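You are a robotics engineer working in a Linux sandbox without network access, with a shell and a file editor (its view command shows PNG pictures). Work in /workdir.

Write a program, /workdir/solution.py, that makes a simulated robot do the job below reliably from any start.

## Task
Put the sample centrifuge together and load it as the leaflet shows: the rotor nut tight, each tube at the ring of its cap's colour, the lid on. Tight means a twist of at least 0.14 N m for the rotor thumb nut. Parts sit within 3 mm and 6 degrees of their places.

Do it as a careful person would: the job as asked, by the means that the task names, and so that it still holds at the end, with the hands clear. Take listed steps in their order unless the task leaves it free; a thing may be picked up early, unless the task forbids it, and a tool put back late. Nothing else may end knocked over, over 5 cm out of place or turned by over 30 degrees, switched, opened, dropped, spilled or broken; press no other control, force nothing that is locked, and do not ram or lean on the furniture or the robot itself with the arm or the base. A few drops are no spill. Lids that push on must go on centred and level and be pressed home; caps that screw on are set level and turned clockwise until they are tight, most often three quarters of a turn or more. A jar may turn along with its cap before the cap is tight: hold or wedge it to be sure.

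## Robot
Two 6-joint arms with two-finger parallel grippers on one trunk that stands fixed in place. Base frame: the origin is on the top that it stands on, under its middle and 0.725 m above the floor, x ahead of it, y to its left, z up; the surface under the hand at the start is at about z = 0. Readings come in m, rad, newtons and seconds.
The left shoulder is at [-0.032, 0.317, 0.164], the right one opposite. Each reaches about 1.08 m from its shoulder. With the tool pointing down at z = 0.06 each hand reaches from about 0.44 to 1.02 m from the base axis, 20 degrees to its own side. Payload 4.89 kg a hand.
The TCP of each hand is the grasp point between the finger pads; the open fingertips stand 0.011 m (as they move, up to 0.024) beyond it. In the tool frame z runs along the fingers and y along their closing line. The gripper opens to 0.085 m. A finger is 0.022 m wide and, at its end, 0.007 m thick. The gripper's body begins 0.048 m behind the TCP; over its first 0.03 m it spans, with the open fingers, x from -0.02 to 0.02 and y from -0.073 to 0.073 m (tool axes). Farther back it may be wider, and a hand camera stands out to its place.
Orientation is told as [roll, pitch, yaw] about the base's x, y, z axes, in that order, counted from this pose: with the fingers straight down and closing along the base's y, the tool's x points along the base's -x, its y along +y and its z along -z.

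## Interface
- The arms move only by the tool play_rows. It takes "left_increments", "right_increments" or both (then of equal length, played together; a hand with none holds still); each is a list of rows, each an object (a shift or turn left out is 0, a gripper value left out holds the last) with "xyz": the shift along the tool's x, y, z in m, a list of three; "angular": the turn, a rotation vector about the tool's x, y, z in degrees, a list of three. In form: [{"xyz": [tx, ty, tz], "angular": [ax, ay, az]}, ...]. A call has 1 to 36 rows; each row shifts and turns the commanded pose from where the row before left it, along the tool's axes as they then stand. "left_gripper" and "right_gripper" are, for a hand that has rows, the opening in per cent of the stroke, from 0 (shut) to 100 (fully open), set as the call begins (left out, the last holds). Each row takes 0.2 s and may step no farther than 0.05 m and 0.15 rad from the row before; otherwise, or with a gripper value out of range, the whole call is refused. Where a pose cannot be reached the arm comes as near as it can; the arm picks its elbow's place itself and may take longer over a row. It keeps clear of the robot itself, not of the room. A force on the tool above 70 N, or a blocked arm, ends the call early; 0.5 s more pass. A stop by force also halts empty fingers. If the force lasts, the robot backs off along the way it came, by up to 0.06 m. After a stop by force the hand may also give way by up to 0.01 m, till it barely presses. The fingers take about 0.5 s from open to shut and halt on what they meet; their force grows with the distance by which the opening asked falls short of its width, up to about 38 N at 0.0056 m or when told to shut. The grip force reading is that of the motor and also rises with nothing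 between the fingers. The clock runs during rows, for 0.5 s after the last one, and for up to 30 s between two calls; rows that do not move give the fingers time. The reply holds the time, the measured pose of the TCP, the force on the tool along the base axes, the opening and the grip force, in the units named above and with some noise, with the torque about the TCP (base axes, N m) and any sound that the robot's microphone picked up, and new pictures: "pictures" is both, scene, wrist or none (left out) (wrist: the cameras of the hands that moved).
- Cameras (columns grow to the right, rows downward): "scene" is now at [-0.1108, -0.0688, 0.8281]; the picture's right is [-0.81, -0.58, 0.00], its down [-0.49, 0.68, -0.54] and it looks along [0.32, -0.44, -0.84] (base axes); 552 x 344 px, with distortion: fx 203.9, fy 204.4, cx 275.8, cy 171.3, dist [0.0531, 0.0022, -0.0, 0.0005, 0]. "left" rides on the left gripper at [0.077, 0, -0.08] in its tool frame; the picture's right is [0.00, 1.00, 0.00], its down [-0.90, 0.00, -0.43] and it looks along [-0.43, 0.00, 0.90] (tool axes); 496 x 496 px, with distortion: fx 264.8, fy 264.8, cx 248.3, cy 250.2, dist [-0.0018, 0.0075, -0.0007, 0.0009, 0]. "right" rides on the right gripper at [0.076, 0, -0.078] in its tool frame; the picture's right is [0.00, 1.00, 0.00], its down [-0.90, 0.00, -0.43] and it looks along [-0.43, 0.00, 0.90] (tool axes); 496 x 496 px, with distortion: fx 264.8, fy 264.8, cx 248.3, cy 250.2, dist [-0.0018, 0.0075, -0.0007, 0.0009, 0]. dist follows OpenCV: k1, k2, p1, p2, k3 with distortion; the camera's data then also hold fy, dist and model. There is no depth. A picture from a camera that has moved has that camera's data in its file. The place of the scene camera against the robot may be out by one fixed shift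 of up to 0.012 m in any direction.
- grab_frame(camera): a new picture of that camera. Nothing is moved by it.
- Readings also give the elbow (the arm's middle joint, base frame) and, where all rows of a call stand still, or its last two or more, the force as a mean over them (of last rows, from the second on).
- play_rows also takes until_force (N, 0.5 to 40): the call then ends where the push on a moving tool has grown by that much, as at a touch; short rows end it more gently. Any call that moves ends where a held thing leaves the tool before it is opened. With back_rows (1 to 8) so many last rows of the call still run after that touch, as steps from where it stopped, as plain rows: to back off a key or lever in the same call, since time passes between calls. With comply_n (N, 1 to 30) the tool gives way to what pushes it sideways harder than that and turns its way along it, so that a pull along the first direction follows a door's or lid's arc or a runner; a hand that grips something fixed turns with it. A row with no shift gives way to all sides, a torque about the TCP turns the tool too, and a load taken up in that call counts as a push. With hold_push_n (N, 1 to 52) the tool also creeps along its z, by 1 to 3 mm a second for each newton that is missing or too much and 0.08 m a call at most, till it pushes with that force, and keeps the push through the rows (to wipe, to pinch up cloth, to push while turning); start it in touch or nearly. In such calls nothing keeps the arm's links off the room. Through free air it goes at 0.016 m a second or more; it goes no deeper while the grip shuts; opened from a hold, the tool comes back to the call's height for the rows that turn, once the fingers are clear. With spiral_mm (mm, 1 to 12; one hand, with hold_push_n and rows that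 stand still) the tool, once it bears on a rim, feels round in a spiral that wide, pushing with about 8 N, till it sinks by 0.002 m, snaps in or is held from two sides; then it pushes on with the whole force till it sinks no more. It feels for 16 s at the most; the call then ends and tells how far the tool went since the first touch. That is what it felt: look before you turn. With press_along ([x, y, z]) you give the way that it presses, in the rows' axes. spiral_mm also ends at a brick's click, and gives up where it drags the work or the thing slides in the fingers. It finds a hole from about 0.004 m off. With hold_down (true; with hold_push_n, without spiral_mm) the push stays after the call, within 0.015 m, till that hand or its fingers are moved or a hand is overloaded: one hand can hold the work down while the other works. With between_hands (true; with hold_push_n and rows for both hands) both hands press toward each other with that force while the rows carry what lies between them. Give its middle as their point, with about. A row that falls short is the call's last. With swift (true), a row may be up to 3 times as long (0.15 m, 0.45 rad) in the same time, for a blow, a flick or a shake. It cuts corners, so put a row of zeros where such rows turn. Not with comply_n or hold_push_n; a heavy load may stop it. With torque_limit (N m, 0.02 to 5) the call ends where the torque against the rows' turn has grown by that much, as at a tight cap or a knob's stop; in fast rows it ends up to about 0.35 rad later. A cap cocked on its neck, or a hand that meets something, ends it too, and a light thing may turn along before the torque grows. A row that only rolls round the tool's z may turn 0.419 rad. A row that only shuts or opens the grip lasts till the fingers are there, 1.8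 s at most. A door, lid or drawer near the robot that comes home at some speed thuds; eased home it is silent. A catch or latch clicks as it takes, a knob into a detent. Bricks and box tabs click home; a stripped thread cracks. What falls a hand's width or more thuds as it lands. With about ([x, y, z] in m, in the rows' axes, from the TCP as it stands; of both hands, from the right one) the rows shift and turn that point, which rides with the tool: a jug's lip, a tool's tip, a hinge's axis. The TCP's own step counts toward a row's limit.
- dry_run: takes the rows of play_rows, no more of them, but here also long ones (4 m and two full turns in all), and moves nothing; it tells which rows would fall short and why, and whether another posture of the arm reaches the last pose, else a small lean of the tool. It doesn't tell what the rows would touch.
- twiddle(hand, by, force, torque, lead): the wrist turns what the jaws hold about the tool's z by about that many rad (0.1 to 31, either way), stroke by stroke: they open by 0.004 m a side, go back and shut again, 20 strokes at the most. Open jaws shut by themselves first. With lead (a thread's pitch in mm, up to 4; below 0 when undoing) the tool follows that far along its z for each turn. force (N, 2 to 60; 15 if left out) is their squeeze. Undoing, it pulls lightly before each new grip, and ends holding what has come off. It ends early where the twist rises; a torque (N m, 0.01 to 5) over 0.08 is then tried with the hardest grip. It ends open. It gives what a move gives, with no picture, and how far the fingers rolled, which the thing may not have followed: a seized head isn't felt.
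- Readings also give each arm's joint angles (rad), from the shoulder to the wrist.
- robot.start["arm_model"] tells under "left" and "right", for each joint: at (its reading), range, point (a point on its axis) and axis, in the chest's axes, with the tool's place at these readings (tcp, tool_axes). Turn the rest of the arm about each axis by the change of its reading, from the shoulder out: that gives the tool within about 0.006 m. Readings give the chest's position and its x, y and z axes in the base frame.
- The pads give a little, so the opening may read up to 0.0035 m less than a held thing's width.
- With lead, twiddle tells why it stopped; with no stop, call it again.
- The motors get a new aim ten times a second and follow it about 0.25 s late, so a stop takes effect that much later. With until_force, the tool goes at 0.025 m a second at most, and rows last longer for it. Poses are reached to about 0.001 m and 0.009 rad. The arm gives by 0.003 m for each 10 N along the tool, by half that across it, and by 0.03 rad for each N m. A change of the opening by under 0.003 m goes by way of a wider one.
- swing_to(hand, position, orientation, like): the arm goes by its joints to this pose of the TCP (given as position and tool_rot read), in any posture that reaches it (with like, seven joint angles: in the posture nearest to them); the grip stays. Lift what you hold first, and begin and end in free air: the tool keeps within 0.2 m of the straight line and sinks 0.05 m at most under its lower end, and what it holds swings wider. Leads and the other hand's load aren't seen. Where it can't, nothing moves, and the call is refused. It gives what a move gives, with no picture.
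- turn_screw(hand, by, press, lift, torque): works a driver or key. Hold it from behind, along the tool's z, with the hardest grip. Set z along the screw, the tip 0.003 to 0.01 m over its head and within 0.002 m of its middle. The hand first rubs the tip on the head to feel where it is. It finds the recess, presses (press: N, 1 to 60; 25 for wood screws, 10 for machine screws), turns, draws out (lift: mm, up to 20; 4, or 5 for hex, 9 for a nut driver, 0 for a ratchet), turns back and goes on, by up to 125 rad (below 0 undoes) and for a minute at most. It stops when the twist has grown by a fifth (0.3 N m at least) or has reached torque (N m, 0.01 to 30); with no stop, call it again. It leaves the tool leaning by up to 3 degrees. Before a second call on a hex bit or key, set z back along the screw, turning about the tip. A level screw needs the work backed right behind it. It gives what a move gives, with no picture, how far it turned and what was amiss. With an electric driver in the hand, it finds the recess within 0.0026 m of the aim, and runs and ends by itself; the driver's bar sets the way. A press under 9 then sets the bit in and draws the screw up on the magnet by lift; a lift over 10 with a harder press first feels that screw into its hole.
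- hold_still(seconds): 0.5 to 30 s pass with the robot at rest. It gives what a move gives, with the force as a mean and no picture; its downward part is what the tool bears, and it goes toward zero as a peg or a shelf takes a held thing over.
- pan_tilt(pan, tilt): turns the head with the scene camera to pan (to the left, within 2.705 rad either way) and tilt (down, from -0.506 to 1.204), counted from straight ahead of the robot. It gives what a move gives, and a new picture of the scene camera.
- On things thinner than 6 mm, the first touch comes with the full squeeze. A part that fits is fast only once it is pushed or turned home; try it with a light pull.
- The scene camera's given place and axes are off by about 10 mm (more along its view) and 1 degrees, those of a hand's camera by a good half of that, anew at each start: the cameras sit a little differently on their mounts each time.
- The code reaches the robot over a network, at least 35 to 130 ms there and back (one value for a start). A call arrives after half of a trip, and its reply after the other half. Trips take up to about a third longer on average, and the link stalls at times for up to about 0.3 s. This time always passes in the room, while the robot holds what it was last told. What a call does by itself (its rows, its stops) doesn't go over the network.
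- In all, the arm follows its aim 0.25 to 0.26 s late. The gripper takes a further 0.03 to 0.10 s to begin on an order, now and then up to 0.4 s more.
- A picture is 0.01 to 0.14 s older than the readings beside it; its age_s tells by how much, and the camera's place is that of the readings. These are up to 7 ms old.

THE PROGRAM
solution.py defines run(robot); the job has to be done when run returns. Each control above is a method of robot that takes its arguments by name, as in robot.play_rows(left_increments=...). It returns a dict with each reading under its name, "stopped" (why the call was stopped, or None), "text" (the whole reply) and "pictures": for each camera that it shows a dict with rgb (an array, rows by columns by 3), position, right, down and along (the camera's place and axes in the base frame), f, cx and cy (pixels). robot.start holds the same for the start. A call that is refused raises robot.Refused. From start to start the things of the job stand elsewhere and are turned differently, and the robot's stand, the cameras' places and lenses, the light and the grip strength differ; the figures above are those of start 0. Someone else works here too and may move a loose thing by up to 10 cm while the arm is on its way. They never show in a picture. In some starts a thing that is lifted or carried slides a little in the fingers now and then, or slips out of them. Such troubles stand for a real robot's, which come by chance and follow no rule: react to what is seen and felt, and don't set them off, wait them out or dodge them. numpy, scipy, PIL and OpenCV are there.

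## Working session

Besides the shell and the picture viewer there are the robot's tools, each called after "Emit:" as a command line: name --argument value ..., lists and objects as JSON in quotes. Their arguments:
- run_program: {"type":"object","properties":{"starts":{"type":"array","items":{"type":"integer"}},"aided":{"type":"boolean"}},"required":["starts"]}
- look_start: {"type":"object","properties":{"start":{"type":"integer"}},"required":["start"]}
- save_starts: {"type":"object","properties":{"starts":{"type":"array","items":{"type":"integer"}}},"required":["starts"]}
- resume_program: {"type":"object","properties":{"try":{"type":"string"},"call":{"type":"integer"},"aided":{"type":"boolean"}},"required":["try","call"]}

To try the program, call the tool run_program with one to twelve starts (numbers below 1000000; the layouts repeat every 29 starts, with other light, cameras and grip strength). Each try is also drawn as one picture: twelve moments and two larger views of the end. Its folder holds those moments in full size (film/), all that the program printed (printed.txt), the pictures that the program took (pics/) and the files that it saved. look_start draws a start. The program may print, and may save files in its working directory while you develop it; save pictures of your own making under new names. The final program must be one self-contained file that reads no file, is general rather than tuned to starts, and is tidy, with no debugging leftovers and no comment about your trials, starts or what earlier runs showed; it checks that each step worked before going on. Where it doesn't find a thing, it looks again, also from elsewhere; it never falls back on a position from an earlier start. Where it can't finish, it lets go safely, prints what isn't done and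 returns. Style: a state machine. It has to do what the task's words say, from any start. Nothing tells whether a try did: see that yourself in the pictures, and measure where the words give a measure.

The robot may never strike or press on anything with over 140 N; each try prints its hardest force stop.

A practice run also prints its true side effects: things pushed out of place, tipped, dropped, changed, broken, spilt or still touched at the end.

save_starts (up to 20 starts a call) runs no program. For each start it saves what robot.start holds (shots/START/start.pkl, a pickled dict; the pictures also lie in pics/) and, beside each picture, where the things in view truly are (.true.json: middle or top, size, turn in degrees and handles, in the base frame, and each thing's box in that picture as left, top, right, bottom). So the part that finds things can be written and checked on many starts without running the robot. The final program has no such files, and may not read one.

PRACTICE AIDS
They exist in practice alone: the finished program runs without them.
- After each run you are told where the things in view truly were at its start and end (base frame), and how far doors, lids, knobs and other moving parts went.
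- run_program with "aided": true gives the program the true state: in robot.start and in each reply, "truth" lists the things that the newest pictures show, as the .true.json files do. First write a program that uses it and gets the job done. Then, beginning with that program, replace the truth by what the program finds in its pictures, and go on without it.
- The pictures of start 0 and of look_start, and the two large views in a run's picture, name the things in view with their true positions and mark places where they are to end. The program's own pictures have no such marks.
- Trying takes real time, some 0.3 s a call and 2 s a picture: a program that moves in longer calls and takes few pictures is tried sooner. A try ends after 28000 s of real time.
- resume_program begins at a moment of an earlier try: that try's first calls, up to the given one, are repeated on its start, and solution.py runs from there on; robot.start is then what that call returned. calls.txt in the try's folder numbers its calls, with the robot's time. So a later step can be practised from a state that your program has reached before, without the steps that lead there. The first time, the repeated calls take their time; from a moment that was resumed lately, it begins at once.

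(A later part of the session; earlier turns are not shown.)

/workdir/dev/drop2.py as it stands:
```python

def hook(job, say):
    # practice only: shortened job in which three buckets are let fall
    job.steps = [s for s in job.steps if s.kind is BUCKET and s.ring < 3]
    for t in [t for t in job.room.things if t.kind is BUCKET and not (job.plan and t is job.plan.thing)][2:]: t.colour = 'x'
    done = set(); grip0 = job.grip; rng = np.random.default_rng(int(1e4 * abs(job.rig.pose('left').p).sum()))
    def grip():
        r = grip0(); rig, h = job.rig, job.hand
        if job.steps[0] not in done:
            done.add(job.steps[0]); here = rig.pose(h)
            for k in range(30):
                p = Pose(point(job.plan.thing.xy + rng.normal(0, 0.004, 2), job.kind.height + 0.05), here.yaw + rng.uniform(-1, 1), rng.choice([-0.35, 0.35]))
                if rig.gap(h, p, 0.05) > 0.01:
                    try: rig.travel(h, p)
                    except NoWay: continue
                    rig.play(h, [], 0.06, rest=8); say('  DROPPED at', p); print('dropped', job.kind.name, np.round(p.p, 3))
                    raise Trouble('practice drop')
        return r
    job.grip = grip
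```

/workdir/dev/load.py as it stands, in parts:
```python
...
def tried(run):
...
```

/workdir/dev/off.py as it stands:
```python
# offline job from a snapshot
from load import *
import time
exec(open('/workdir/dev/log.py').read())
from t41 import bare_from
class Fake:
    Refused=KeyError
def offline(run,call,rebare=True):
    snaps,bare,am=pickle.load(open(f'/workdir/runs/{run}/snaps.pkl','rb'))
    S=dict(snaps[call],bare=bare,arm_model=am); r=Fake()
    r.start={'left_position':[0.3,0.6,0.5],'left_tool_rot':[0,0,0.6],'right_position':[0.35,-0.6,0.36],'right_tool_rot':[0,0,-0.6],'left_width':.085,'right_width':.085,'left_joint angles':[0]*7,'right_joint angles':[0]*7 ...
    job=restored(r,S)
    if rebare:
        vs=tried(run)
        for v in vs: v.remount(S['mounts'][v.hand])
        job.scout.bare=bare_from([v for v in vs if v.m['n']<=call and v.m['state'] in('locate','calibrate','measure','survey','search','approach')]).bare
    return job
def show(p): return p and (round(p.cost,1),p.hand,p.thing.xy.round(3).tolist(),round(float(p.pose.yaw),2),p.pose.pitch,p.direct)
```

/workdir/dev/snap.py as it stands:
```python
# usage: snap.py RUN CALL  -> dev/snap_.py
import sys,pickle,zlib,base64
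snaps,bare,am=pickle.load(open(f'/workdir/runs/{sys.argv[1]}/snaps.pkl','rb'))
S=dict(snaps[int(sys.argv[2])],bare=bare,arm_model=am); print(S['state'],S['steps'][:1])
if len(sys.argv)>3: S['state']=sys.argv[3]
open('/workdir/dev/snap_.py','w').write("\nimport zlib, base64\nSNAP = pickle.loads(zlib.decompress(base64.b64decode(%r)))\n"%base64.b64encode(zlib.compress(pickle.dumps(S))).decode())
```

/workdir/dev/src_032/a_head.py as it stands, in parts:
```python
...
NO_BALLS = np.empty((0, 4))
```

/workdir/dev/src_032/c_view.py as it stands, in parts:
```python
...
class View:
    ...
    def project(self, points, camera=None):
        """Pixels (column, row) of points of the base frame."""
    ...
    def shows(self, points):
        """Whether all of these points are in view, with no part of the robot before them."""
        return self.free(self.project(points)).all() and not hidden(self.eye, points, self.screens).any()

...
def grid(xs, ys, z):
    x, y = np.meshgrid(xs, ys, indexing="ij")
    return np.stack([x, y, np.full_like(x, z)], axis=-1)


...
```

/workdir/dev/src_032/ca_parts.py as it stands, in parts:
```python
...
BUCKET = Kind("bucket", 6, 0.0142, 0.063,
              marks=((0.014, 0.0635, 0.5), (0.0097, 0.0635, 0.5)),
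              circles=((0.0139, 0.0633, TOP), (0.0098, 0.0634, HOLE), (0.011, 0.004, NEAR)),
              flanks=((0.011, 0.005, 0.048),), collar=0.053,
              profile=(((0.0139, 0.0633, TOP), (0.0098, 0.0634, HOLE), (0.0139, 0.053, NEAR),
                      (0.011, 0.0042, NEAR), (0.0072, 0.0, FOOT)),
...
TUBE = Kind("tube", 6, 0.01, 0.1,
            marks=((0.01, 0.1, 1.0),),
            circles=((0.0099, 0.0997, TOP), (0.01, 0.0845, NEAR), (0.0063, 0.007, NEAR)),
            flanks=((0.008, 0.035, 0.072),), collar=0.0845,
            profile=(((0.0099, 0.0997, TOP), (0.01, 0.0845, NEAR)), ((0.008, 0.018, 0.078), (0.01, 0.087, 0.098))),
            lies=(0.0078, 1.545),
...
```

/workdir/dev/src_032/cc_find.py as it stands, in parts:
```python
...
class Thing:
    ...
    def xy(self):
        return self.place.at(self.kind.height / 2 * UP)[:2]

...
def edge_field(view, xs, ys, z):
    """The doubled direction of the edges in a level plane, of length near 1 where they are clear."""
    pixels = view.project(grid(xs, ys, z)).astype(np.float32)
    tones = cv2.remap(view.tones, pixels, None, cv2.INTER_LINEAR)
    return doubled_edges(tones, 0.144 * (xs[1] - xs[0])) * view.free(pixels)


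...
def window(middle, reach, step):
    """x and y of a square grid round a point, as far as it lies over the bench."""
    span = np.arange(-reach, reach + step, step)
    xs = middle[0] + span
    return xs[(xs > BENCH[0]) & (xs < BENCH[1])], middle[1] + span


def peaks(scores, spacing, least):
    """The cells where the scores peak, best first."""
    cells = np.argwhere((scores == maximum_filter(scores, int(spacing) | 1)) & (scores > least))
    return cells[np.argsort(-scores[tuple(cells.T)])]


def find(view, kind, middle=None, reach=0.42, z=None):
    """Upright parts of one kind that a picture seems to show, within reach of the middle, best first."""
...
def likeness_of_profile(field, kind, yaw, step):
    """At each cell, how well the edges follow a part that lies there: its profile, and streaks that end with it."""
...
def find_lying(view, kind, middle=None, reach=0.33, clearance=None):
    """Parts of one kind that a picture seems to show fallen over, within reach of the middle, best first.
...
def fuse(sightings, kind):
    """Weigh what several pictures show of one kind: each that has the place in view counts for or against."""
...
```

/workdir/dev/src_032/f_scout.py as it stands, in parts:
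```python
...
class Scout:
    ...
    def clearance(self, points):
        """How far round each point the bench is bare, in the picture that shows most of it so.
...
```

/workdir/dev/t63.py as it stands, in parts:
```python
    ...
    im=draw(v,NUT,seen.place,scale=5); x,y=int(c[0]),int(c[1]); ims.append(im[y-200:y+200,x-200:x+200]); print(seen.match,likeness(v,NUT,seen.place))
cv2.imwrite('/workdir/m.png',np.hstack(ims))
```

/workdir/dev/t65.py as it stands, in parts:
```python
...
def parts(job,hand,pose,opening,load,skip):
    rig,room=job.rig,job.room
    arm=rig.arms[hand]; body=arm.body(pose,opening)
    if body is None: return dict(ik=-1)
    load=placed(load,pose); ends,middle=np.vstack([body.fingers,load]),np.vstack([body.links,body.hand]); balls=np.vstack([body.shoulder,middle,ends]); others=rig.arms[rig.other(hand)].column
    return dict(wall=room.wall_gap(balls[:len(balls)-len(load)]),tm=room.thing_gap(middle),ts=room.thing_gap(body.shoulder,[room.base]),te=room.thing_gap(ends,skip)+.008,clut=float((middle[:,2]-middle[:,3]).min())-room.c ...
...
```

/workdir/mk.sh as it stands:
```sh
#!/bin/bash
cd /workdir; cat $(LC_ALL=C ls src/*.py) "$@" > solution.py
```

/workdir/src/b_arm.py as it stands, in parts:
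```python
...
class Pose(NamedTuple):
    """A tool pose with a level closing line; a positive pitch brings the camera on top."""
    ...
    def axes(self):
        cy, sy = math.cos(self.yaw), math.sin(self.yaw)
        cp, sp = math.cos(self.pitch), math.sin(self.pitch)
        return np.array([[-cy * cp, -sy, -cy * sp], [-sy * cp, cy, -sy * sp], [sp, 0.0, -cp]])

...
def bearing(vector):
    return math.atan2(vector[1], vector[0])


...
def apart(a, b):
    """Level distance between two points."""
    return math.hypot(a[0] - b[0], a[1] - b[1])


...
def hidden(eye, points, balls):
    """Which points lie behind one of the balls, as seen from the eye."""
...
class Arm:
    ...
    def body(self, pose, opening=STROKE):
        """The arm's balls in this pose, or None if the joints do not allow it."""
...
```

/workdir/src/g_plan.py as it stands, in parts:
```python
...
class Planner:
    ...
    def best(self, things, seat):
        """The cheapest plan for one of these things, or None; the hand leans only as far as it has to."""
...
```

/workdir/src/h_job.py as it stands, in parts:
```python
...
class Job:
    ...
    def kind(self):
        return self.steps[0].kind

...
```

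Emit:
resume_program --try "023_start37" --call 56

```text
start 37: the program ran to its end; ended at 287 s after 34 calls; force stops 0; side effects: none; picture: runs/037_start37/film.png
truly, at the start (base frame, m): rotor middle [0.184, 0.225, 0.013], turned -29.0 degrees; clamp washer middle [0.332, 0.412, 0.005], turned -90.0 degrees; steel bucket middle [0.185, -0.319, 0.032], turned -114.0 degrees; red capped tube middle [0.373, -0.258, 0.056], turned -86.0 degrees; steel bucket middle [0.192, 0.074, 0.032], turned -54.0 degrees; blue capped tube middle [0.364, -0.135, 0.056], turned -86.0 degrees; steel bucket middle [0.452, -0.168, 0.032], turned 150.0 degrees; yellow capped tube middle [0.367, -0.176, 0.056], turned -86.0 degrees; steel bucket middle [0.117, -0.057, 0.032], turned 44.0 degrees; red capped tube middle [0.379, -0.34, 0.056], turned -86.0 degrees; steel bucket middle [0.464, -0.226, 0.032], turned 160.0 degrees; blue capped tube middle [0.37, -0.217, 0.056], turned -86.0 degrees; steel bucket middle [0.415, -0.404, 0.032], turned 78.0 degrees; yellow capped tube middle [0.376, -0.299, 0.056], turned -86.0 degrees; dome lid middle [0.535, 0.262, 0.05], turned -90.0 degrees; rotor thumb nut middle [0.349, 0.226, 0.008], turned -136.0 degrees
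truly, at the end (base frame, m): rotor middle [0.33, 0.01, 0.116], turned -90.0 degrees; clamp washer middle [0.332, 0.412, 0.005], turned -90.0 degrees; steel bucket middle [0.185, -0.319, 0.032], turned -114.0 degrees; red capped tube middle [0.373, -0.258, 0.056], turned -86.0 degrees; steel bucket middle [0.283, 0.009, 0.09], turned 107.0 degrees; blue capped tube middle [0.364, -0.135, 0.056], turned -86.0 degrees; steel bucket middle [0.377, 0.009, 0.09], turned 85.0 degrees; yellow capped tube middle [0.367, -0.176, 0.056], turned -86.0 degrees; steel bucket middle [0.117, -0.057, 0.032], turned 44.0 degrees; red capped tube middle [0.379, -0.34, 0.056], turned -86.0 degrees; steel bucket middle [0.464, -0.226, 0.032], turned 160.0 degrees; blue capped tube middle [0.37, -0.217, 0.056], turned -86.0 degrees; steel bucket middle [0.415, -0.404, 0.032], turned 78.0 degrees; yellow capped tube middle [0.376, -0.299, 0.056], turned -86.0 degrees; dome lid middle [0.535, 0.262, 0.05], turned -90.0 degrees; rotor thumb nut middle [0.349, 0.226, 0.008], turned -136.0 degrees
Done: the centrifuge is loaded and shut.
calls 34 time 287.2 pics 6 cpu 7
```

```bash
cd /workdir/dev; sed -i 's/job.kind.height + 0.05)/job.kind.height + 0.075)/; s/if rig.gap(h, p, 0.05) > 0.01:/if rig.gap(h, p, 0.05, low=True) > 0.008:/' drop2.py; python3 snap.py 032_start128 119; cd ..; ./mk.sh dev/log.py dev/snap_.py dev/drop2.py
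```

```text
approach [('bucket', 0)]
```

Emit:
resume_program --try "032_start128" --call 119

```text
start 128: the program ran to its end; ended at 1905 s after 372 calls; force stops 0; side effects: none; picture: runs/038_start128/film.png
truly, at the start (base frame, m): rotor middle [0.288, 0.159, 0.013], turned -69.0 degrees; clamp washer middle [0.244, 0.354, 0.005], turned -50.0 degrees; steel bucket middle [0.484, 0.077, 0.032], turned -130.0 degrees; red capped tube middle [0.368, -0.329, 0.056], turned -89.0 degrees; steel bucket middle [0.457, -0.262, 0.032], turned 63.0 degrees; blue capped tube middle [0.365, -0.206, 0.056], turned -89.0 degrees; steel bucket middle [0.463, -0.095, 0.032], turned -167.0 degrees; yellow capped tube middle [0.366, -0.247, 0.056], turned -89.0 degrees; steel bucket middle [0.334, -0.493, 0.032], turned 57.0 degrees; red capped tube middle [0.37, -0.411, 0.056], turned -89.0 degrees; steel bucket middle [0.487, -0.189, 0.032], turned 57.0 degrees; blue capped tube middle [0.367, -0.288, 0.056], turned -89.0 degrees; steel bucket middle [0.503, -0.414, 0.032], turned 159.0 degrees; yellow capped tube middle [0.369, -0.37, 0.056], turned -89.0 degrees; dome lid middle [0.508, 0.215, 0.05], turned -88.0 degrees; rotor thumb nut middle [0.068, 0.258, 0.008], turned 140.0 degrees
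truly, at the end (base frame, m): rotor middle [0.33, -0.04, 0.116], turned -91.0 degrees; clamp washer middle [0.331, -0.04, 0.134], turned -35.0 degrees; steel bucket middle [0.456, 0.114, 0.013], turned -69.0 degrees; red capped tube middle [0.368, -0.329, 0.056], turned -89.0 degrees; steel bucket middle [0.283, -0.038, 0.09], turned -124.0 degrees; blue capped tube middle [0.365, -0.206, 0.056], turned -89.0 degrees; steel bucket middle [0.463, -0.095, 0.032], turned -167.0 degrees; yellow capped tube middle [0.366, -0.247, 0.056], turned -89.0 degrees; steel bucket middle [0.334, -0.493, 0.032], turned 57.0 degrees; red capped tube middle [0.37, -0.411, 0.056], turned -89.0 degrees; steel bucket middle [0.377, -0.041, 0.09], turned 167.0 degrees; blue capped tube middle [0.367, -0.288, 0.056], turned -89.0 degrees; steel bucket middle [0.503, -0.414, 0.032], turned 159.0 degrees; yellow capped tube middle [0.369, -0.37, 0.056], turned -89.0 degrees; dome lid middle [0.508, 0.215, 0.05], turned -89.0 degrees; rotor thumb nut middle [0.33, -0.04, 0.146], turned 127.0 degrees
dropped bucket [ 0.484 -0.188  0.138]
grip: practice drop
dropped bucket [0.484 0.08  0.138]
grip: practice drop
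#92 the right forearm leant on something, up to 26 N | stopped in row 3 (right hand): the arm was blocked (forearm on something outside); the co
Not done: bucket 3
calls 372 time 1905.1 pics 122 cpu 591
```

```bash
cd /workdir; grep -v '^    #' runs/038_start128/log.txt | cut -c1-190 | sed -n 3,150p; grep -B3 -A3 "leant" runs/038_start128/log.txt | cut -c1-300
```

```text
APPROACH [bucket 1] #0 t=0 cpu=2
  spot ([0.4864, -0.189, 0.0], [-0.1, 0.2, 0.0], np.float64(0.88))
GRIP [bucket 1] #4 t=472 cpu=4
  DROPPED at Pose(p=array([ 0.484 , -0.1876,  0.138 ]), yaw=0.8455149333780956, pitch=np.float64(0.35))
  TROUBLE practice drop
RECOVER [bucket 1] #11 t=485 cpu=4
SEARCH [bucket 1] #13 t=488 cpu=4
  cands [(0.4831, 0.0773, np.False_, 2.47), (0.4568, -0.262, np.False_, 1.88), (0.5032, -0.1831, 0.97, 1.07)]
CHOOSE [bucket 1] #20 t=524 cpu=30
  plan 1.44 right [ 0.4568 -0.262 ]  0.12 0.0 True
APPROACH [bucket 1] #20 t=524 cpu=31
  spot ([0.457, -0.262, 0.0], [0.2, 0.0, 0.0], np.float64(0.91))
GRIP [bucket 1] #22 t=538 cpu=31
CARRY [bucket 1] #26 t=546 cpu=31
  in_hand bucket d [-0.4  0.1  0.1] turn [-0.015 -0.009 -0.   ] match 0.99
FIT [bucket 1] #30 t=558 cpu=32
CHECK [bucket 1] #37 t=571 cpu=33
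  home True bucket d [0.  0.6 0. ] z 0.058 match 1.00 shown 1.00
CHOOSE [bucket 2] #38 t=572 cpu=33
  plan 1.43 right [0.4831 0.0773]  0.89 0.0 True
APPROACH [bucket 2] #38 t=572 cpu=33
  spot ([0.4841, 0.0773, 0.0], [1.0, -0.0, 0.0], np.float64(0.85))
GRIP [bucket 2] #42 t=581 cpu=35
  DROPPED at Pose(p=array([0.4844, 0.0802, 0.138 ]), yaw=0.3565493346435623, pitch=np.float64(-0.35))
  TROUBLE practice drop
RECOVER [bucket 2] #49 t=594 cpu=35
SEARCH [bucket 2] #51 t=598 cpu=35
  cands [(0.5032, -0.1831, 0.97, 1.07), (0.2679, 0.4325, np.False_, 0.42)]
CHOOSE [bucket 2] #67 t=664 cpu=70
  plan 18.82 right [ 0.5032 -0.1831]  0.97 0.26 False
APPROACH [bucket 2] #67 t=664 cpu=70
  spot ([0.4859, -0.2089, 0.0108], [0.4, 0.1, 0.0], np.float64(0.8))
GRIP [bucket 2] #69 t=675 cpu=73
SET_DOWN [bucket 2] #73 t=686 cpu=73
  in_hand bucket d [0.  0.2 0.4] turn [ 0.001  0.006 -0.002] match 0.70
CHOOSE [bucket 2] #79 t=700 cpu=74
  plan 10.73 right [ 0.4754 -0.228 ]  2.1 -0.35 False
APPROACH [bucket 2] #79 t=700 cpu=75
  spot ([0.4595, -0.2012, 0.0108], [0.1, -0.4, 0.0], np.float64(0.81))
GRIP [bucket 2] #81 t=708 cpu=78
SET_DOWN [bucket 2] #85 t=719 cpu=78
  in_hand bucket d [-0.6  0.1  0.3] turn [-0.001  0.001 -0.003] match 0.98
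CHOOSE [bucket 2] #92 t=742 cpu=80
  plan 1.26 right [ 0.4594 -0.1992]  0.24 0.0 True
APPROACH [bucket 2] #92 t=742 cpu=80
  spot ([0.4587, -0.1994, 0.0], [-0.7, -0.1, 0.0], np.float64(0.83))
GRIP [bucket 2] #94 t=749 cpu=82
CARRY [bucket 2] #98 t=757 cpu=82
  in_hand bucket d [-0.5 -0.2  0.4] turn [-0.003 -0.003 -0.   ] match 0.88
FIT [bucket 2] #100 t=760 cpu=82
CHECK [bucket 2] #107 t=774 cpu=82
  home True bucket d [ 0.  -0.5  0. ] z 0.058 match 0.89 shown 1.00
CHOOSE [bucket 3] #108 t=776 cpu=82
INSPECT [bucket 3] #108 t=776 cpu=82
  cands []
CHOOSE [bucket 3] #114 t=786 cpu=83
SEARCH [bucket 3] #114 t=786 cpu=83
  cands [(0.5592, -0.0716, np.False_, 0.08)]
CHOOSE [bucket 3] #128 t=846 cpu=119
INSPECT [bucket 3] #128 t=846 cpu=119
  cands []
CHOOSE [bucket 3] #134 t=870 cpu=120
SEARCH [bucket 3] #134 t=870 cpu=120
  cands [(0.3365, 0.4086, np.False_, 0.15)]
CHOOSE [bucket 3] #148 t=925 cpu=158
INSPECT [bucket 3] #148 t=925 cpu=158
  cands []
CHOOSE [bucket 3] #152 t=944 cpu=159
SEARCH [bucket 3] #152 t=944 cpu=159
  cands [(0.2518, 0.8903, np.False_, 0.43)]
CHOOSE [bucket 3] #174 t=1064 cpu=227
INSPECT [bucket 3] #174 t=1064 cpu=227
  cands []
CHOOSE [bucket 3] #179 t=1089 cpu=227
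SEARCH [bucket 3] #179 t=1089 cpu=227
  cands [(0.3245, 0.41, np.False_, 0.2)]
CHOOSE [bucket 3] #192 t=1143 cpu=259
INSPECT [bucket 3] #192 t=1143 cpu=259
  cands []
CHOOSE [bucket 3] #196 t=1159 cpu=260
SEARCH [bucket 3] #196 t=1159 cpu=260
  cands [(0.2714, 0.4097, np.False_, 0.12)]
CHOOSE [bucket 3] #210 t=1211 cpu=291
INSPECT [bucket 3] #210 t=1211 cpu=291
  cands []
CHOOSE [bucket 3] #218 t=1235 cpu=293
SEARCH [bucket 3] #218 t=1235 cpu=293
  cands [(0.5437, -0.3288, 1.58, 0.13)]
CHOOSE [bucket 3] #241 t=1343 cpu=349
INSPECT [bucket 3] #241 t=1343 cpu=349
  cands []
CHOOSE [bucket 3] #245 t=1360 cpu=350
SEARCH [bucket 3] #245 t=1360 cpu=350
  cands [(0.2407, -0.0236, np.False_, 0.16)]
CHOOSE [bucket 3] #260 t=1421 cpu=380
INSPECT [bucket 3] #260 t=1421 cpu=380
  cands []
CHOOSE [bucket 3] #264 t=1440 cpu=381
SEARCH [bucket 3] #264 t=1440 cpu=381
  cands [(0.2757, -0.3863, np.False_, 0.07)]
CHOOSE [bucket 3] #274 t=1484 cpu=409
INSPECT [bucket 3] #274 t=1484 cpu=409
  cands []
CHOOSE [bucket 3] #283 t=1511 cpu=411
SEARCH [bucket 3] #283 t=1511 cpu=411
  cands [(0.3722, 0.6979, np.False_, 0.2)]
CHOOSE [bucket 3] #307 t=1619 cpu=471
INSPECT [bucket 3] #307 t=1619 cpu=471
  cands []
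CHOOSE [bucket 3] #311 t=1635 cpu=471
SEARCH [bucket 3] #311 t=1635 cpu=471
  cands [(0.5628, -0.3135, -0.11, 0.08)]
CHOOSE [bucket 3] #323 t=1691 cpu=501
INSPECT [bucket 3] #323 t=1691 cpu=501
  cands []
CHOOSE [bucket 3] #327 t=1708 cpu=503
SEARCH [bucket 3] #327 t=1708 cpu=503
  cands [(0.1159, -0.3668, np.False_, 0.13)]
CHOOSE [bucket 3] #344 t=1774 cpu=534
INSPECT [bucket 3] #344 t=1774 cpu=534
  cands []
CHOOSE [bucket 3] #344 t=1774 cpu=535
SEARCH [bucket 3] #344 t=1774 cpu=535
  cands [(0.2744, 0.8712, np.False_, 0.12)]
CHOOSE [bucket 3] #368 t=1893 cpu=591
FINISH [bucket 3] #368 t=1893 cpu=591
END 372 1905.1
    #89 r 2  p[ 0.4586 -0.2128  0.1135] r[-0.002  1.168 -1.574] w0.0283 F[0.4, -0.7, -0.2] e[-0.9  0.1 -0.3] 
    #90 r 28 {'until_force': 3} p[ 0.459  -0.2122  0.0638] r[-0.002  1.168 -1.574] w0.0276 F[-0.2, 0.1, 0.1] e[-0.5  0.7 31. ] stopped in row 18 (right hand): the force on the tool changed by as much as was asked; the commanded pose now lies on the row's line, as far along as the tool got
    #91 r 3 {'right_gripper': 56.47058823529411} p[ 0.4595 -0.2122  0.0637] r[-0.002  1.168 -1.574] w0.049 F[-0.5, 0.5, -0.4] e[ 0.5  0.  -0.1] 
    #92 r 5  p[ 0.4573 -0.2198  0.0719] r[-0.003  1.168 -1.576] w0.049 F[0.2, 0.5, -0.1] e[ -2.   56.8 -19.2] the right forearm leant on something, up to 26 N | stopped in row 3 (right hand): the arm was blocked (forearm on something outside); the commanded pose is now the measured one
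CHOOSE [bucket 2] #92 t=742 cpu=80
  plan 1.26 right [ 0.4594 -0.1992]  0.24 0.0 True
APPROACH [bucket 2] #92 t=742 cpu=80
```

View /workdir/runs/038_start128/film.png

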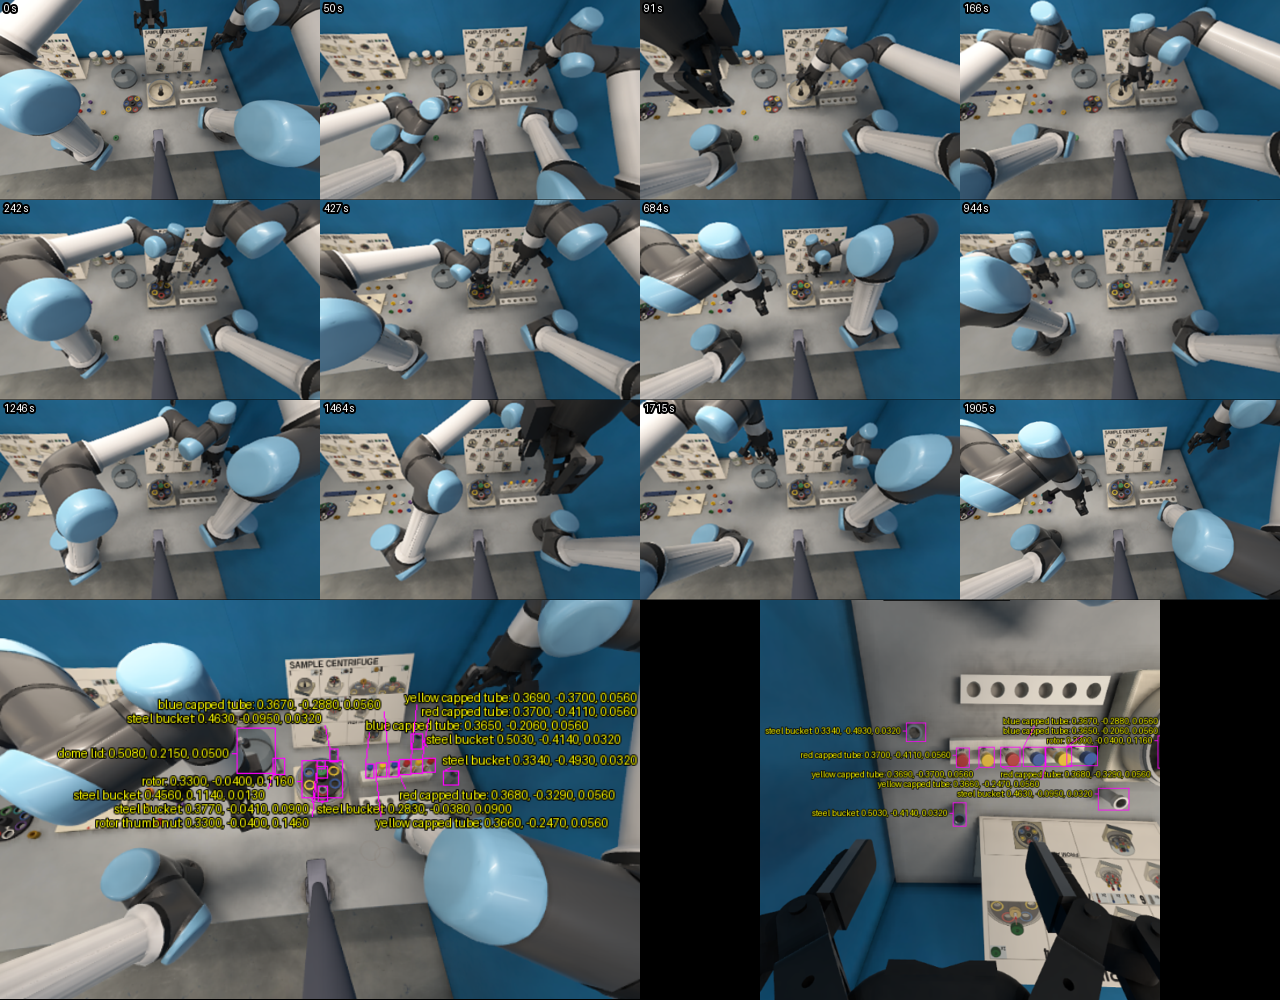

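```bash
cd /workdir/dev; cat > t66.py <<'E'
from t65 import *
job=offline('038_start128',85,False); rig=job.rig; room=job.room
print(room.wall,room.back,[(t.kind.name,t.xy.round(3)) for t in room.things if t.kind is not TUBE])
for p in ([0.4595,-0.2122,0.0637],[0.4573,-0.2198,0.0719],[0.4595,-0.2766,0.091]):
    pose=Pose(np.array(p),-1.574,1.168); print({k:round(v,4) for k,v in parts(job,'right',pose,.049,NO_BALLS,[]).items()})
    b=rig.arms['right'].body(pose)
    if p[0]==.4573: print(b.links.round(3))
vs=tried('038_start128'); tr=np.array([.456,.114,.013])
ok=[v for v in vs if v.m['n']>48 and v.shows(tr[None])]; print([(v.m['n'],round(float(np.linalg.norm(v.eye-tr)),2)) for v in ok][:30])
ims=[]
for v in ok[:12]:
    c=v.project(tr[None])[0].astype(int); im=cv2.copyMakeBorder(bgr(v),50,50,50,50,0)[c[1]:c[1]+100,c[0]:c[0]+100]; im=cv2.resize(im,None,fx=3,fy=3,interpolation=cv2.INTER_CUBIC); cv2.putText(im,str(v.m['n']),(5,20),0,.6,(0,255,255),2); ims.append(im)
    print(v.m['n'],[(t.xy.round(3).tolist(),round(t.score,2),round(bearing(t.place.axes[:,2]),2)) for t in find_lying(v,BUCKET,tr,0.03)])
ims+= [np.zeros_like(ims[0])]*(12-len(ims))
cv2.imwrite('/workdir/m.png',np.vstack([np.hstack(ims[i:i+4]) for i in (0,4,8)]))
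E
python3 t66.py
```

```text
-0.5920000000000003 0.720046177906553 [('bucket', array([ 0.502, -0.414])), ('bucket', array([ 0.462, -0.095])), ('bucket', array([ 0.333, -0.493])), ('lid', array([0.508, 0.215])), ('bucket', array([0.268, 0.432]))]
{'wall': 0.0067, 'tm': 0.0213, 'ts': 0.1841, 'te': 0.0347, 'clut': 0.0131, 'hous': 1.0, 'self': 0.1682, 'oth': 0.1793, 'guard': 0.2637}
{'wall': 0.0011, 'tm': 0.0177, 'ts': 0.1813, 'te': 0.0335, 'clut': 0.0213, 'hous': 1.0, 'self': 0.1696, 'oth': 0.1817, 'guard': 0.2598}
[[ 0.166 -0.443  0.575  0.07 ]
 [ 0.183 -0.403  0.575  0.07 ]
 [ 0.2   -0.364  0.575  0.07 ]
 [ 0.217 -0.324  0.575  0.07 ]
 [ 0.161 -0.455  0.575  0.041]
 [ 0.181 -0.464  0.537  0.041]
 [ 0.201 -0.472  0.499  0.041]
 [ 0.221 -0.48   0.462  0.041]
 [ 0.24  -0.489  0.424  0.041]
 [ 0.26  -0.497  0.386  0.041]
 [ 0.28  -0.505  0.348  0.041]
 [ 0.299 -0.514  0.31   0.041]
 [ 0.319 -0.522  0.272  0.041]
 [ 0.339 -0.531  0.234  0.041]
 [ 0.331 -0.549  0.234  0.042]
 [ 0.35  -0.504  0.234  0.042]
 [ 0.369 -0.459  0.234  0.042]
 [ 0.388 -0.414  0.234  0.042]
 [ 0.388 -0.414  0.234  0.043]
 [ 0.426 -0.429  0.197  0.043]
 [ 0.463 -0.445  0.16   0.043]
 [ 0.457 -0.442  0.167  0.043]
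 [ 0.457 -0.465  0.177  0.043]]
{'wall': -0.0432, 'tm': 0.0212, 'ts': 0.1632, 'te': 0.0339, 'clut': 0.0404, 'hous': 1.0, 'self': 0.1894, 'oth': 0.198, 'guard': 0.2483}
[(55, 0.43), (57, 0.4), (63, 0.38), (67, 0.47), (88, 0.44), (100, 0.4), (108, 0.36), (118, 0.43), (120, 0.4), (122, 0.49), (128, 0.47), (136, 0.44), (140, 0.41), (148, 0.38), (156, 0.43), (163, 0.49), (165, 0.43), (174, 0.48), (182, 0.44), (184, 0.4), (186, 0.49), (192, 0.4), (198, 0.44), (200, 0.41), (204, 0.49), (210, 0.4), (224, 0.43), (228, 0.47), (230, 0.41), (241, 0.46)]
55 [([0.457, 0.108], 0.57, -2.86)]
57 [([0.455, 0.113], 0.46, -2.94)]
63 [([0.458, 0.109], 0.5, -2.71), ([0.445, 0.121], 0.29, 0.85)]
67 [([0.446, 0.121], 0.46, 0.62)]
88 [([0.455, 0.114], 0.61, -2.85)]
100 [([0.456, 0.114], 0.46, -2.86), ([0.456, 0.109], 0.31, -3.02)]
108 [([0.457, 0.109], 0.27, -3.0)]
118 [([0.457, 0.108], 0.65, -2.86)]
120 [([0.456, 0.109], 0.53, -2.87)]
122 [([0.456, 0.109], 0.54, -2.9)]
128 [([0.456, 0.108], 0.36, -3.02)]
136 [([0.457, 0.108], 0.65, -2.86)]
```

View /workdir/m.png

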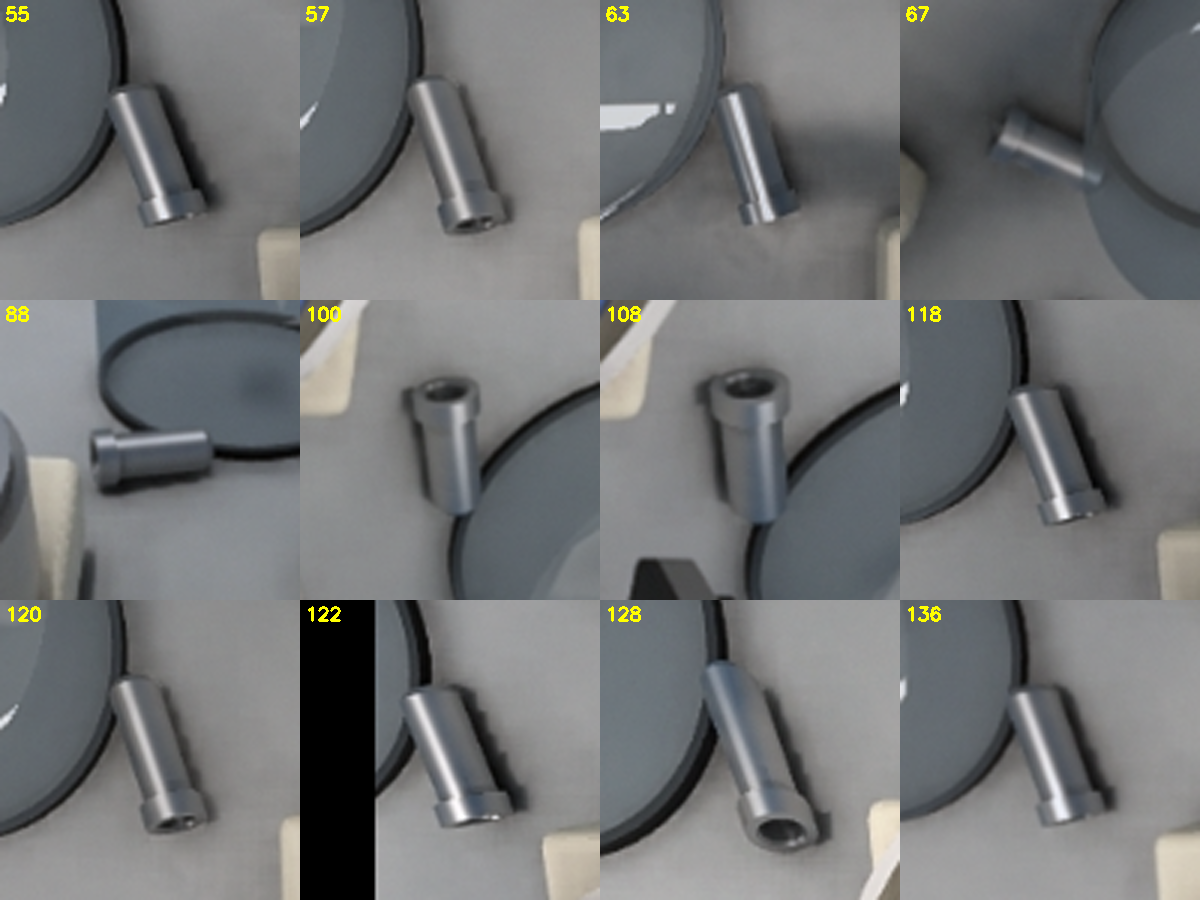

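```bash
cd /workdir/dev; cat > t67.py <<'E'
from t65 import *
job=offline('038_start128',51,False); rig=job.rig; room=job.room; sc=job.scout
vs=[v for v in tried('038_start128') if 51<v.m['n']<=67]; tr=np.array([.456,.114,.013])
S=[]
for v in vs:
    t0=time.time(); a=find(v,BUCKET); t1=time.time(); b=find_lying(v,BUCKET,clearance=sc.clearance); S.append((v,a+b))
    print(v.m['n'],v.eye.round(2),round(apart(v.eye,tr),2),v.shows(tr[None]),[(t.xy.round(3).tolist(),round(t.score,2)) for t in b],'%.1f %.1f'%(t1-t0,time.time()-t1))
print([(t.xy.round(3).tolist(),bool(t.lying),round(t.score,2)) for t in fuse(S,BUCKET)])
print(sc.clearance(grid(np.arange(.42,.5,.01),np.arange(.07,.16,.01),0)).round(3))
print(job.losses)
E
python3 t67.py
```

```text
55 [ 0.47 -0.1   0.39] 0.22 True [([0.501, -0.182], 0.69), ([0.356, -0.202], 0.42), ([0.273, -0.023], 0.41), ([0.299, -0.041], 0.38), ([0.303, 0.004], 0.36), ([0.282, -0.075], 0.28)] 0.4 5.9
57 [ 0.37 -0.    0.39] 0.14 True [([0.502, -0.182], 0.77), ([0.364, -0.08], 0.5), ([0.313, -0.003], 0.48), ([0.3, -0.024], 0.43), ([0.367, -0.031], 0.32), ([0.332, -0.031], 0.26)] 0.4 6.2
60 [ 0.32 -0.25  0.39] 0.39 False [([0.571, -0.259], 0.56), ([0.365, 0.025], 0.43), ([0.342, 0.006], 0.41), ([0.328, 0.038], 0.34), ([0.274, 0.028], 0.33), ([0.332, -0.025], 0.31)] 0.3 6.2
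63 [0.47 0.1  0.39] 0.02 True [([0.502, -0.182], 0.51), ([0.458, 0.109], 0.49), ([0.368, -0.119], 0.35), ([0.3, -0.008], 0.27)] 0.3 5.9
67 [0.28 0.34 0.39] 0.29 True [([0.446, 0.121], 0.46), ([0.373, 0.61], 0.26)] 0.2 5.7
[([0.463, -0.095], False, 1.53), ([0.502, -0.182], True, 0.75), ([0.503, -0.413], False, 0.47), ([0.268, 0.432], False, 0.42), ([0.32, 0.432], False, 0.41), ([0.371, 0.481], False, 0.39), ([0.371, 0.53], False, 0.22), ([0.511, 0.223], False, 0.21), ([0.43, 0.563], False, 0.15), ([0.27, -0.304], False, 0.11), ([0.123, -0.361], False, 0.09), ([0.1, -0.014], False, 0.07), ([0.27, -0.34], False, 0.07), ([0.475, -0.388], False, 0.07), ([0.264, -0.045], False, 0.06), ([0.27, -0.378], False, 0.06), ([0.366, -0.406], False, 0.02), ([0.62, -0.222], False, 0.01), ([0.373, 0.61], True, 0.0)]
[[0.018 0.026 0.037 0.045 0.044 0.036 0.029 0.023 0.021]
 [0.02  0.028 0.04  0.043 0.036 0.028 0.021 0.016 0.009]
 [0.025 0.032 0.039 0.036 0.032 0.021 0.018 0.015 0.008]
 [0.031 0.038 0.036 0.029 0.028 0.017 0.015 0.01  0.009]
 [0.04  0.041 0.03  0.022 0.022 0.012 0.009 0.004 0.006]
 [0.046 0.039 0.027 0.018 0.018 0.009 0.003 0.003 0.01 ]
 [0.043 0.035 0.024 0.016 0.015 0.006 0.    0.004 0.015]
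 [0.039 0.03  0.02  0.012 0.015 0.003 0.004 0.006 0.018]
 [0.039 0.03  0.021 0.015 0.015 0.003 0.006 0.013 0.021]]
{Kind(name='base', count=1, radius=0.089, height=0.103, marks=((0.0781, 0.103, 0.35), (0.0835, 0.103, 0.35), (0.0199, 0.049, 0.3)), circles=((0.0779, 0.1032, 0), (0.0832, 0.1032, 0), (0.0198, 0.0488, 0)), flanks=(), collar=0.0, profile=(), lies=(), width=0.0, hold=0.0, bite=0.0, floor=-1.0, stands=0.0, enters=0.0, sits=0.0): [], Kind(name='rotor', count=1, radius=0.066, height=0.026, marks=((0.066, 0.005, 1.0),), circles=((0.0659, 0.0079, 4), (0.0661, 0.0008, 3)), flanks=(), collar=0.0, profile=(), lies=(), width=0.034, hold=0.018, bite=0.0085, floor=0.008, stands=0.0, enters=0.154, sits=0.103): [], Kind(name='washer', count=1, radius=0.016, height=0.009, marks=((0.016, 0.009, 0.55), (0.0044, 0.009, 0.45)), circles=((0.0161, 0.0088, 0), (0.0044, 0.0089, 0), (0.016, -0.0003, 3)), flanks=(), collar=0.0, profile=(), lies=(), width=0.0315, hold=0.005, bite=0.004, floor=0.0, stands=0.0, enters=0.154, sits=0.129): [], Kind(name='nut', count=1, radius=0.016, height=0.016, marks=((0.0155, 0.016, 0.55), (0.0042, 0.016, 0.45)), circles=((0.016, 0.015, 4), (0.0043, 0.016, 0), (0.016, 0.0057, 3)), flanks=(), collar=0.0, profile=(), lies=(), width=0.032, hold=0.01, bite=0.007, floor=0.0, stands=0.0, enters=0.154, sits=0.146): [], Kind(name='bucket', count=6, radius=0.0142, height=0.063, marks=((0.014, 0.0635, 0.5), (0.0097, 0.0635, 0.5)), circles=((0.0139, 0.0633, 0), (0.0098, 0.0634, 2), (0.011, 0.004, 3)), flanks=((0.011, 0.005, 0.048),), collar=0.053, profile=(((0.0139, 0.0633, 0), (0.0098, 0.0634, 2), (0.0139, 0.053, 3), (0.011, 0.0042, 3), (0.0072, 0.0, 1)), ((0.011, 0.005, 0.048), (0.0139, 0.055, 0.0615))), lies=(0.0108, 1.515), width=0.028, hold=0.058, bite=0.009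, floor=-1.0, stands=0.0, enters=0.111, sits=0.0575): [array([ 0.4832, -0.1892]), array([0.4846, 0.0792])], Kind(name='tube', count=6, radius=0.01, height=0.1, marks=((0.01, 0.1, 1.0),), circles=((0.0099, 0.0997, 0), (0.01, 0.0845, 3), (0.0063, 0.007, 3)), flanks=((0.008, 0.035, 0.072),), collar=0.0845, profile=(((0.0099, 0.0997, 0), (0.01, 0.0845, 3)), ((0.008, 0.018, 0.078), (0.01, 0.087, 0.098))), lies=(0.0078, 1.545), width=0.0204, hold=0.092, bite=0.012, floor=-1.0, stands=0.006, enters=0.1205, sits=0.062): [], Kind(name='lid', count=1, radius=0.089, height=0.1, marks=((0.0865, 0.004, 0.4), (0.0868, 0.0735, 0.25), (0.0136, 0.1003, 0.35)), circles=((0.0884, 0.001, 3), (0.0836, 0.0077, 3), (0.0836, 0.001, 4), (0.0883, 0.0077, 4), (0.0863, 0.0739, 4), (0.0138, 0.0997, 4)), flanks=(), collar=0.0, profile=(), lies=(), width=0.028, hold=0.088, bite=0.011, floor=0.074, stands=0.0, enters=0.103, sits=0.095): []}
```

```bash
cd /workdir/dev; cat > t68.py <<'E'
from t65 import *
job=offline('038_start128',51,False); rig=job.rig; room=job.room; sc=job.scout
vs=[v for v in tried('038_start128') if 51<v.m['n']<=150]; tr=np.array([.456,.112,.013]); kind=BUCKET
for v in vs:
    if not v.shows(tr[None]) or apart(v.eye,tr)>.33: continue
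    step=.0014; xs, ys = window(v.eye, .33 + kind.height / 2, step); field = edge_field(v, xs, ys, kind.radius)
    yaws = np.radians(np.arange(0, 360, 7.5)); scores = np.array([likeness_of_profile(field, kind, yaw, step) for yaw in yaws]); best=scores.max(0); raw=best.copy()
    w=np.clip(2 * cv2.blur(np.float32(sc.clearance(grid(xs, ys, 0.0)) > 0), (15, 15)), 0.5, 1); best*=w
    P=peaks(best,15,.2); out=[]
    for k,(i,j) in enumerate(P[:40]):
        hid=hidden(v.eye,np.array([[xs[i],ys[j],.01]]),np.array([[*room.base.xy,.06,.1]]))[0]
        out.append(('*' if apart((xs[i],ys[j]),tr)<.012 else 'h' if hid else '')+'%.2f'%best[i,j]+('' if w[i,j]>.99 else '/'))
        if '*' in out[-1]: break
    print(v.m['n'],len(out),*out[:16], '...',out[-1])
E
python3 t68.py; cat ../src/c_view.py | sed -n 1,129p
```

```text
55 9 h0.76 h0.73 0.73 h0.72 h0.69 0.69 0.65 h0.65 *0.63 ... *0.63
57 15 h0.83 h0.83 h0.80 0.77 h0.74 h0.72 h0.70 h0.69 0.66 h0.66 h0.64 h0.62 h0.60 h0.60 *0.60 ... *0.60
63 3 0.82 0.72 *0.68 ... *0.68
67 1 *0.69 ... *0.69
100 23 h0.83 h0.80 0.79 0.79 h0.75 h0.75 h0.72 h0.71 h0.70 h0.69 h0.68 h0.68 h0.68 h0.66 0.65 0.64 ... *0.55
108 40 0.85 0.82 h0.79 h0.78 h0.77 0.75 0.72 h0.72 h0.71 h0.70 h0.70 h0.68 h0.68 h0.67 h0.65 h0.65 ... h0.50
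118 9 0.80 h0.70 h0.69 h0.67 0.67 h0.66 h0.66 h0.66 *0.65 ... *0.65
120 15 h0.81 h0.79 h0.76 h0.75 h0.72 h0.69 h0.67 0.65 h0.64 h0.63 h0.63 h0.62 h0.61 0.60 *0.60 ... *0.60
122 9 0.68 0.68 0.66 0.66 h0.64 0.63 0.62 0.62 *0.61 ... *0.61
128 40 h0.83 h0.83 h0.77 h0.75 h0.74 h0.73 h0.71 h0.71 0.69 h0.68 0.68 0.67 h0.67 h0.66 0.66 h0.63 ... h0.45
136 12 h0.91 h0.78 h0.77 h0.76 h0.76 0.74 h0.73 h0.72 h0.72 h0.71 0.69 *0.68 ... *0.68
140 14 h0.85 h0.83 h0.80 h0.78 h0.73 h0.70 0.69 0.69 h0.69 h0.68 h0.66 h0.66 h0.64 *0.63 ... *0.63
148 1 *0.70 ... *0.70

# ---------------------------------------------------------------- pictures

def camera_of(picture):
    """The place that a picture gives for its camera."""
    u, _, vt = np.linalg.svd(np.column_stack([picture[k] for k in ("right", "down", "along")]))
    return Place(np.array(picture["position"], float), u @ vt)


def doubled_edges(tones, faint):
    """Twice the direction across the edges of a picture, as two parts of a vector that is near 1 at clear edges."""
    along_columns, along_rows = (cv2.Sobel(tones, cv2.CV_32F, *order, scale=1 / 8) for order in ((1, 0), (0, 1)))
    real, imaginary = (along_columns ** 2 - along_rows ** 2).sum(2), (2 * along_columns * along_rows).sum(2)
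    return np.array([real, imaginary]) / (np.hypot(real, imaginary) + faint)


class View:
    """A picture and its camera. mount is the camera's shift and turn from its given place."""

    def __init__(self, picture, given, mount=(0.0,) * 6, tool=None, opening=STROKE, hand=None, screens=NO_BALLS):
        self.picture, self.given, self.tool = picture, given, tool
        self.opening, self.hand, self.screens = opening, hand, screens
        self.rgb = self.balanced(np.asarray(picture["rgb"], np.float32))
        self.tones = cv2.GaussianBlur(np.sqrt(self.rgb + 0.05), (0, 0), 0.7)
        self.remount(np.array(mount))

    @staticmethod
    def balanced(rgb):
        """The picture without its colour cast, the plain grey of the bench being about 1."""
        pixels = rgb[::4, ::4].reshape(-1, 3)
        high, low = pixels.max(1), pixels.min(1)
        grey = pixels[(high > 50) & (high < 250) & (low > 0.68 * high)]
        if len(grey) < 100:
            return rgb / 128
        level = grey.mean(1, keepdims=True)
        return (rgb / (np.median(grey / level, axis=0) * np.median(level))).astype(np.float32)

    def remount(self, mount):
        self.mount = mount
        self.eye, self.axes = self.given.changed(mount)
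        self.open_to_view = self.without_gripper()

    def edges(self):
        return [cv2.GaussianBlur(part * self.open_to_view, (0, 0), 1.2) for part in doubled_edges(self.tones, 2e-4)]

    def without_gripper(self):
        """Mask of the pixels that the hand's own fingers leave free."""
        mask = np.ones(self.rgb.shape[:2], np.uint8)
        mask[:4] = 0
        if self.tool is not None:
            origin, axes = self.tool
            half = self.opening / 2
            tip = TIP - 0.0125 * max(0.0, (self.opening - 0.03) / 0.055) ** 2
            pad = [(0.0115, half - 0.0005, tip + 0.001), (0.0115, half + 0.009, tip + 0.001),
                   (0.0115, half - 0.0005, tip - 0.04), (0.014, half + 0.024, tip - 0.04)]
            knuckle = [(0.02, half - 0.002, tip - 0.042), (0.02, half + 0.028, tip - 0.042),
                       (0.02, 0.0, -0.06), (0.02, 0.08, -0.06)]
            palm = [(0.02, 0.0, -0.046), (0.02, 0.03, -0.046), (0.03, 0.0, -0.09), (0.03, 0.05, -0.09)]
            for part, side in itertools.product((pad, knuckle, palm), (1, -1)):
                corners = np.vstack([np.multiply(part, (x, side, 1)) for x in (1, -1)])
                pixels = self.project(corners @ axes.T + origin).astype(np.int32)
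                cv2.fillConvexPoly(mask, cv2.convexHull(pixels), 0)
        return cv2.erode(mask, np.ones((5, 5), np.uint8), borderValue=0)

    def project(self, points, camera=None):
        """Pixels (column, row) of points of the base frame."""
        eye, axes = camera or (self.eye, self.axes)
        local = (points - eye) @ axes
        depth = np.maximum(local[..., 2], 0.2 * np.hypot(local[..., 0], local[..., 1]) + 1e-6)
        x, y = local[..., 0] / depth, local[..., 1] / depth
        picture = self.picture
        k1, k2, p1, p2, k3 = picture.get("dist", np.zeros(5))
        r2 = np.minimum(x * x + y * y, 4.0)
        gain = 1 + r2 * (k1 + r2 * (k2 + r2 * k3))
        column = picture["f"] * (x * gain + 2 * p1 * x * y + p2 * (r2 + 2 * x * x))
        row = picture.get("fy", picture["f"]) * (y * gain + p1 * (r2 + 2 * y * y) + 2 * p2 * x * y)
        return np.stack([column + picture["cx"], row + picture["cy"]], axis=-1)

    def ground(self, pixel, z):
        """The point at height z that a pixel shows, neglecting the slight distortion."""
        picture = self.picture
        ray = self.axes @ [(pixel[0] - picture["cx"]) / picture["f"],
                           (pixel[1] - picture["cy"]) / picture["f"], 1.0]
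        return self.eye + ray * (z - self.eye[2]) / min(ray[2], -1e-3)

    def free(self, pixels):
        """Whether these pixels lie in the picture and clear of the fingers."""
        rows, columns = self.open_to_view.shape
        column = np.clip(np.rint(pixels[..., 0]), 0, columns - 1).astype(int)
        row = np.clip(np.rint(pixels[..., 1]), 0, rows - 1).astype(int)
        return self.open_to_view[row, column] > 0

    def shows(self, points):
        """Whether all of these points are in view, with no part of the robot before them."""
        return self.free(self.project(points)).all() and not hidden(self.eye, points, self.screens).any()

    def roughness(self, points):
        """The strength of the picture's edges at a two-dimensional array of points."""
        pixels = self.project(points).astype(np.float32)
        left, right, above, below = (cv2.remap(self.tones, pixels + np.float32(step), None, cv2.INTER_LINEAR)
                                     for step in ((-1.5, 0), (1.5, 0), (0, -1.5), (0, 1.5)))
        return np.sqrt(((right - left) ** 2 + (below - above) ** 2).sum(-1))

    def colours(self, points):
        """Colours at a two-dimensional array of points, and whether each is in view."""
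        pixels = self.project(points).astype(np.float32)
        return cv2.remap(self.rgb, pixels[..., 0], pixels[..., 1], cv2.INTER_LINEAR), self.free(pixels)


def grid(xs, ys, z):
    x, y = np.meshgrid(xs, ys, indexing="ij")
    return np.stack([x, y, np.full_like(x, z)], axis=-1)


def side_wall(views):
    """y of the wall at the bench's right end: where long runs of the wall's blue begin."""
    ys = np.arange(-0.3, -1.5, -0.004)
    points = grid(np.arange(-0.04, 0.58, 0.008), ys, 0.0)
    starts = []
    for view in views:
        rgb, seen = view.colours(points)
        blue = seen & (rgb[..., 0] < 0.4 * rgb[..., 2]) & (rgb[..., 2] > 0.12)
        long_run = np.lib.stride_tricks.sliding_window_view(blue, 14, axis=1).all(axis=2)
        found = ys[long_run.argmax(axis=1)[long_run.any(axis=1)]]
        if len(found) >= 8:
            starts.append(np.sort(found)[-6])
    return max(starts, default=None)
```

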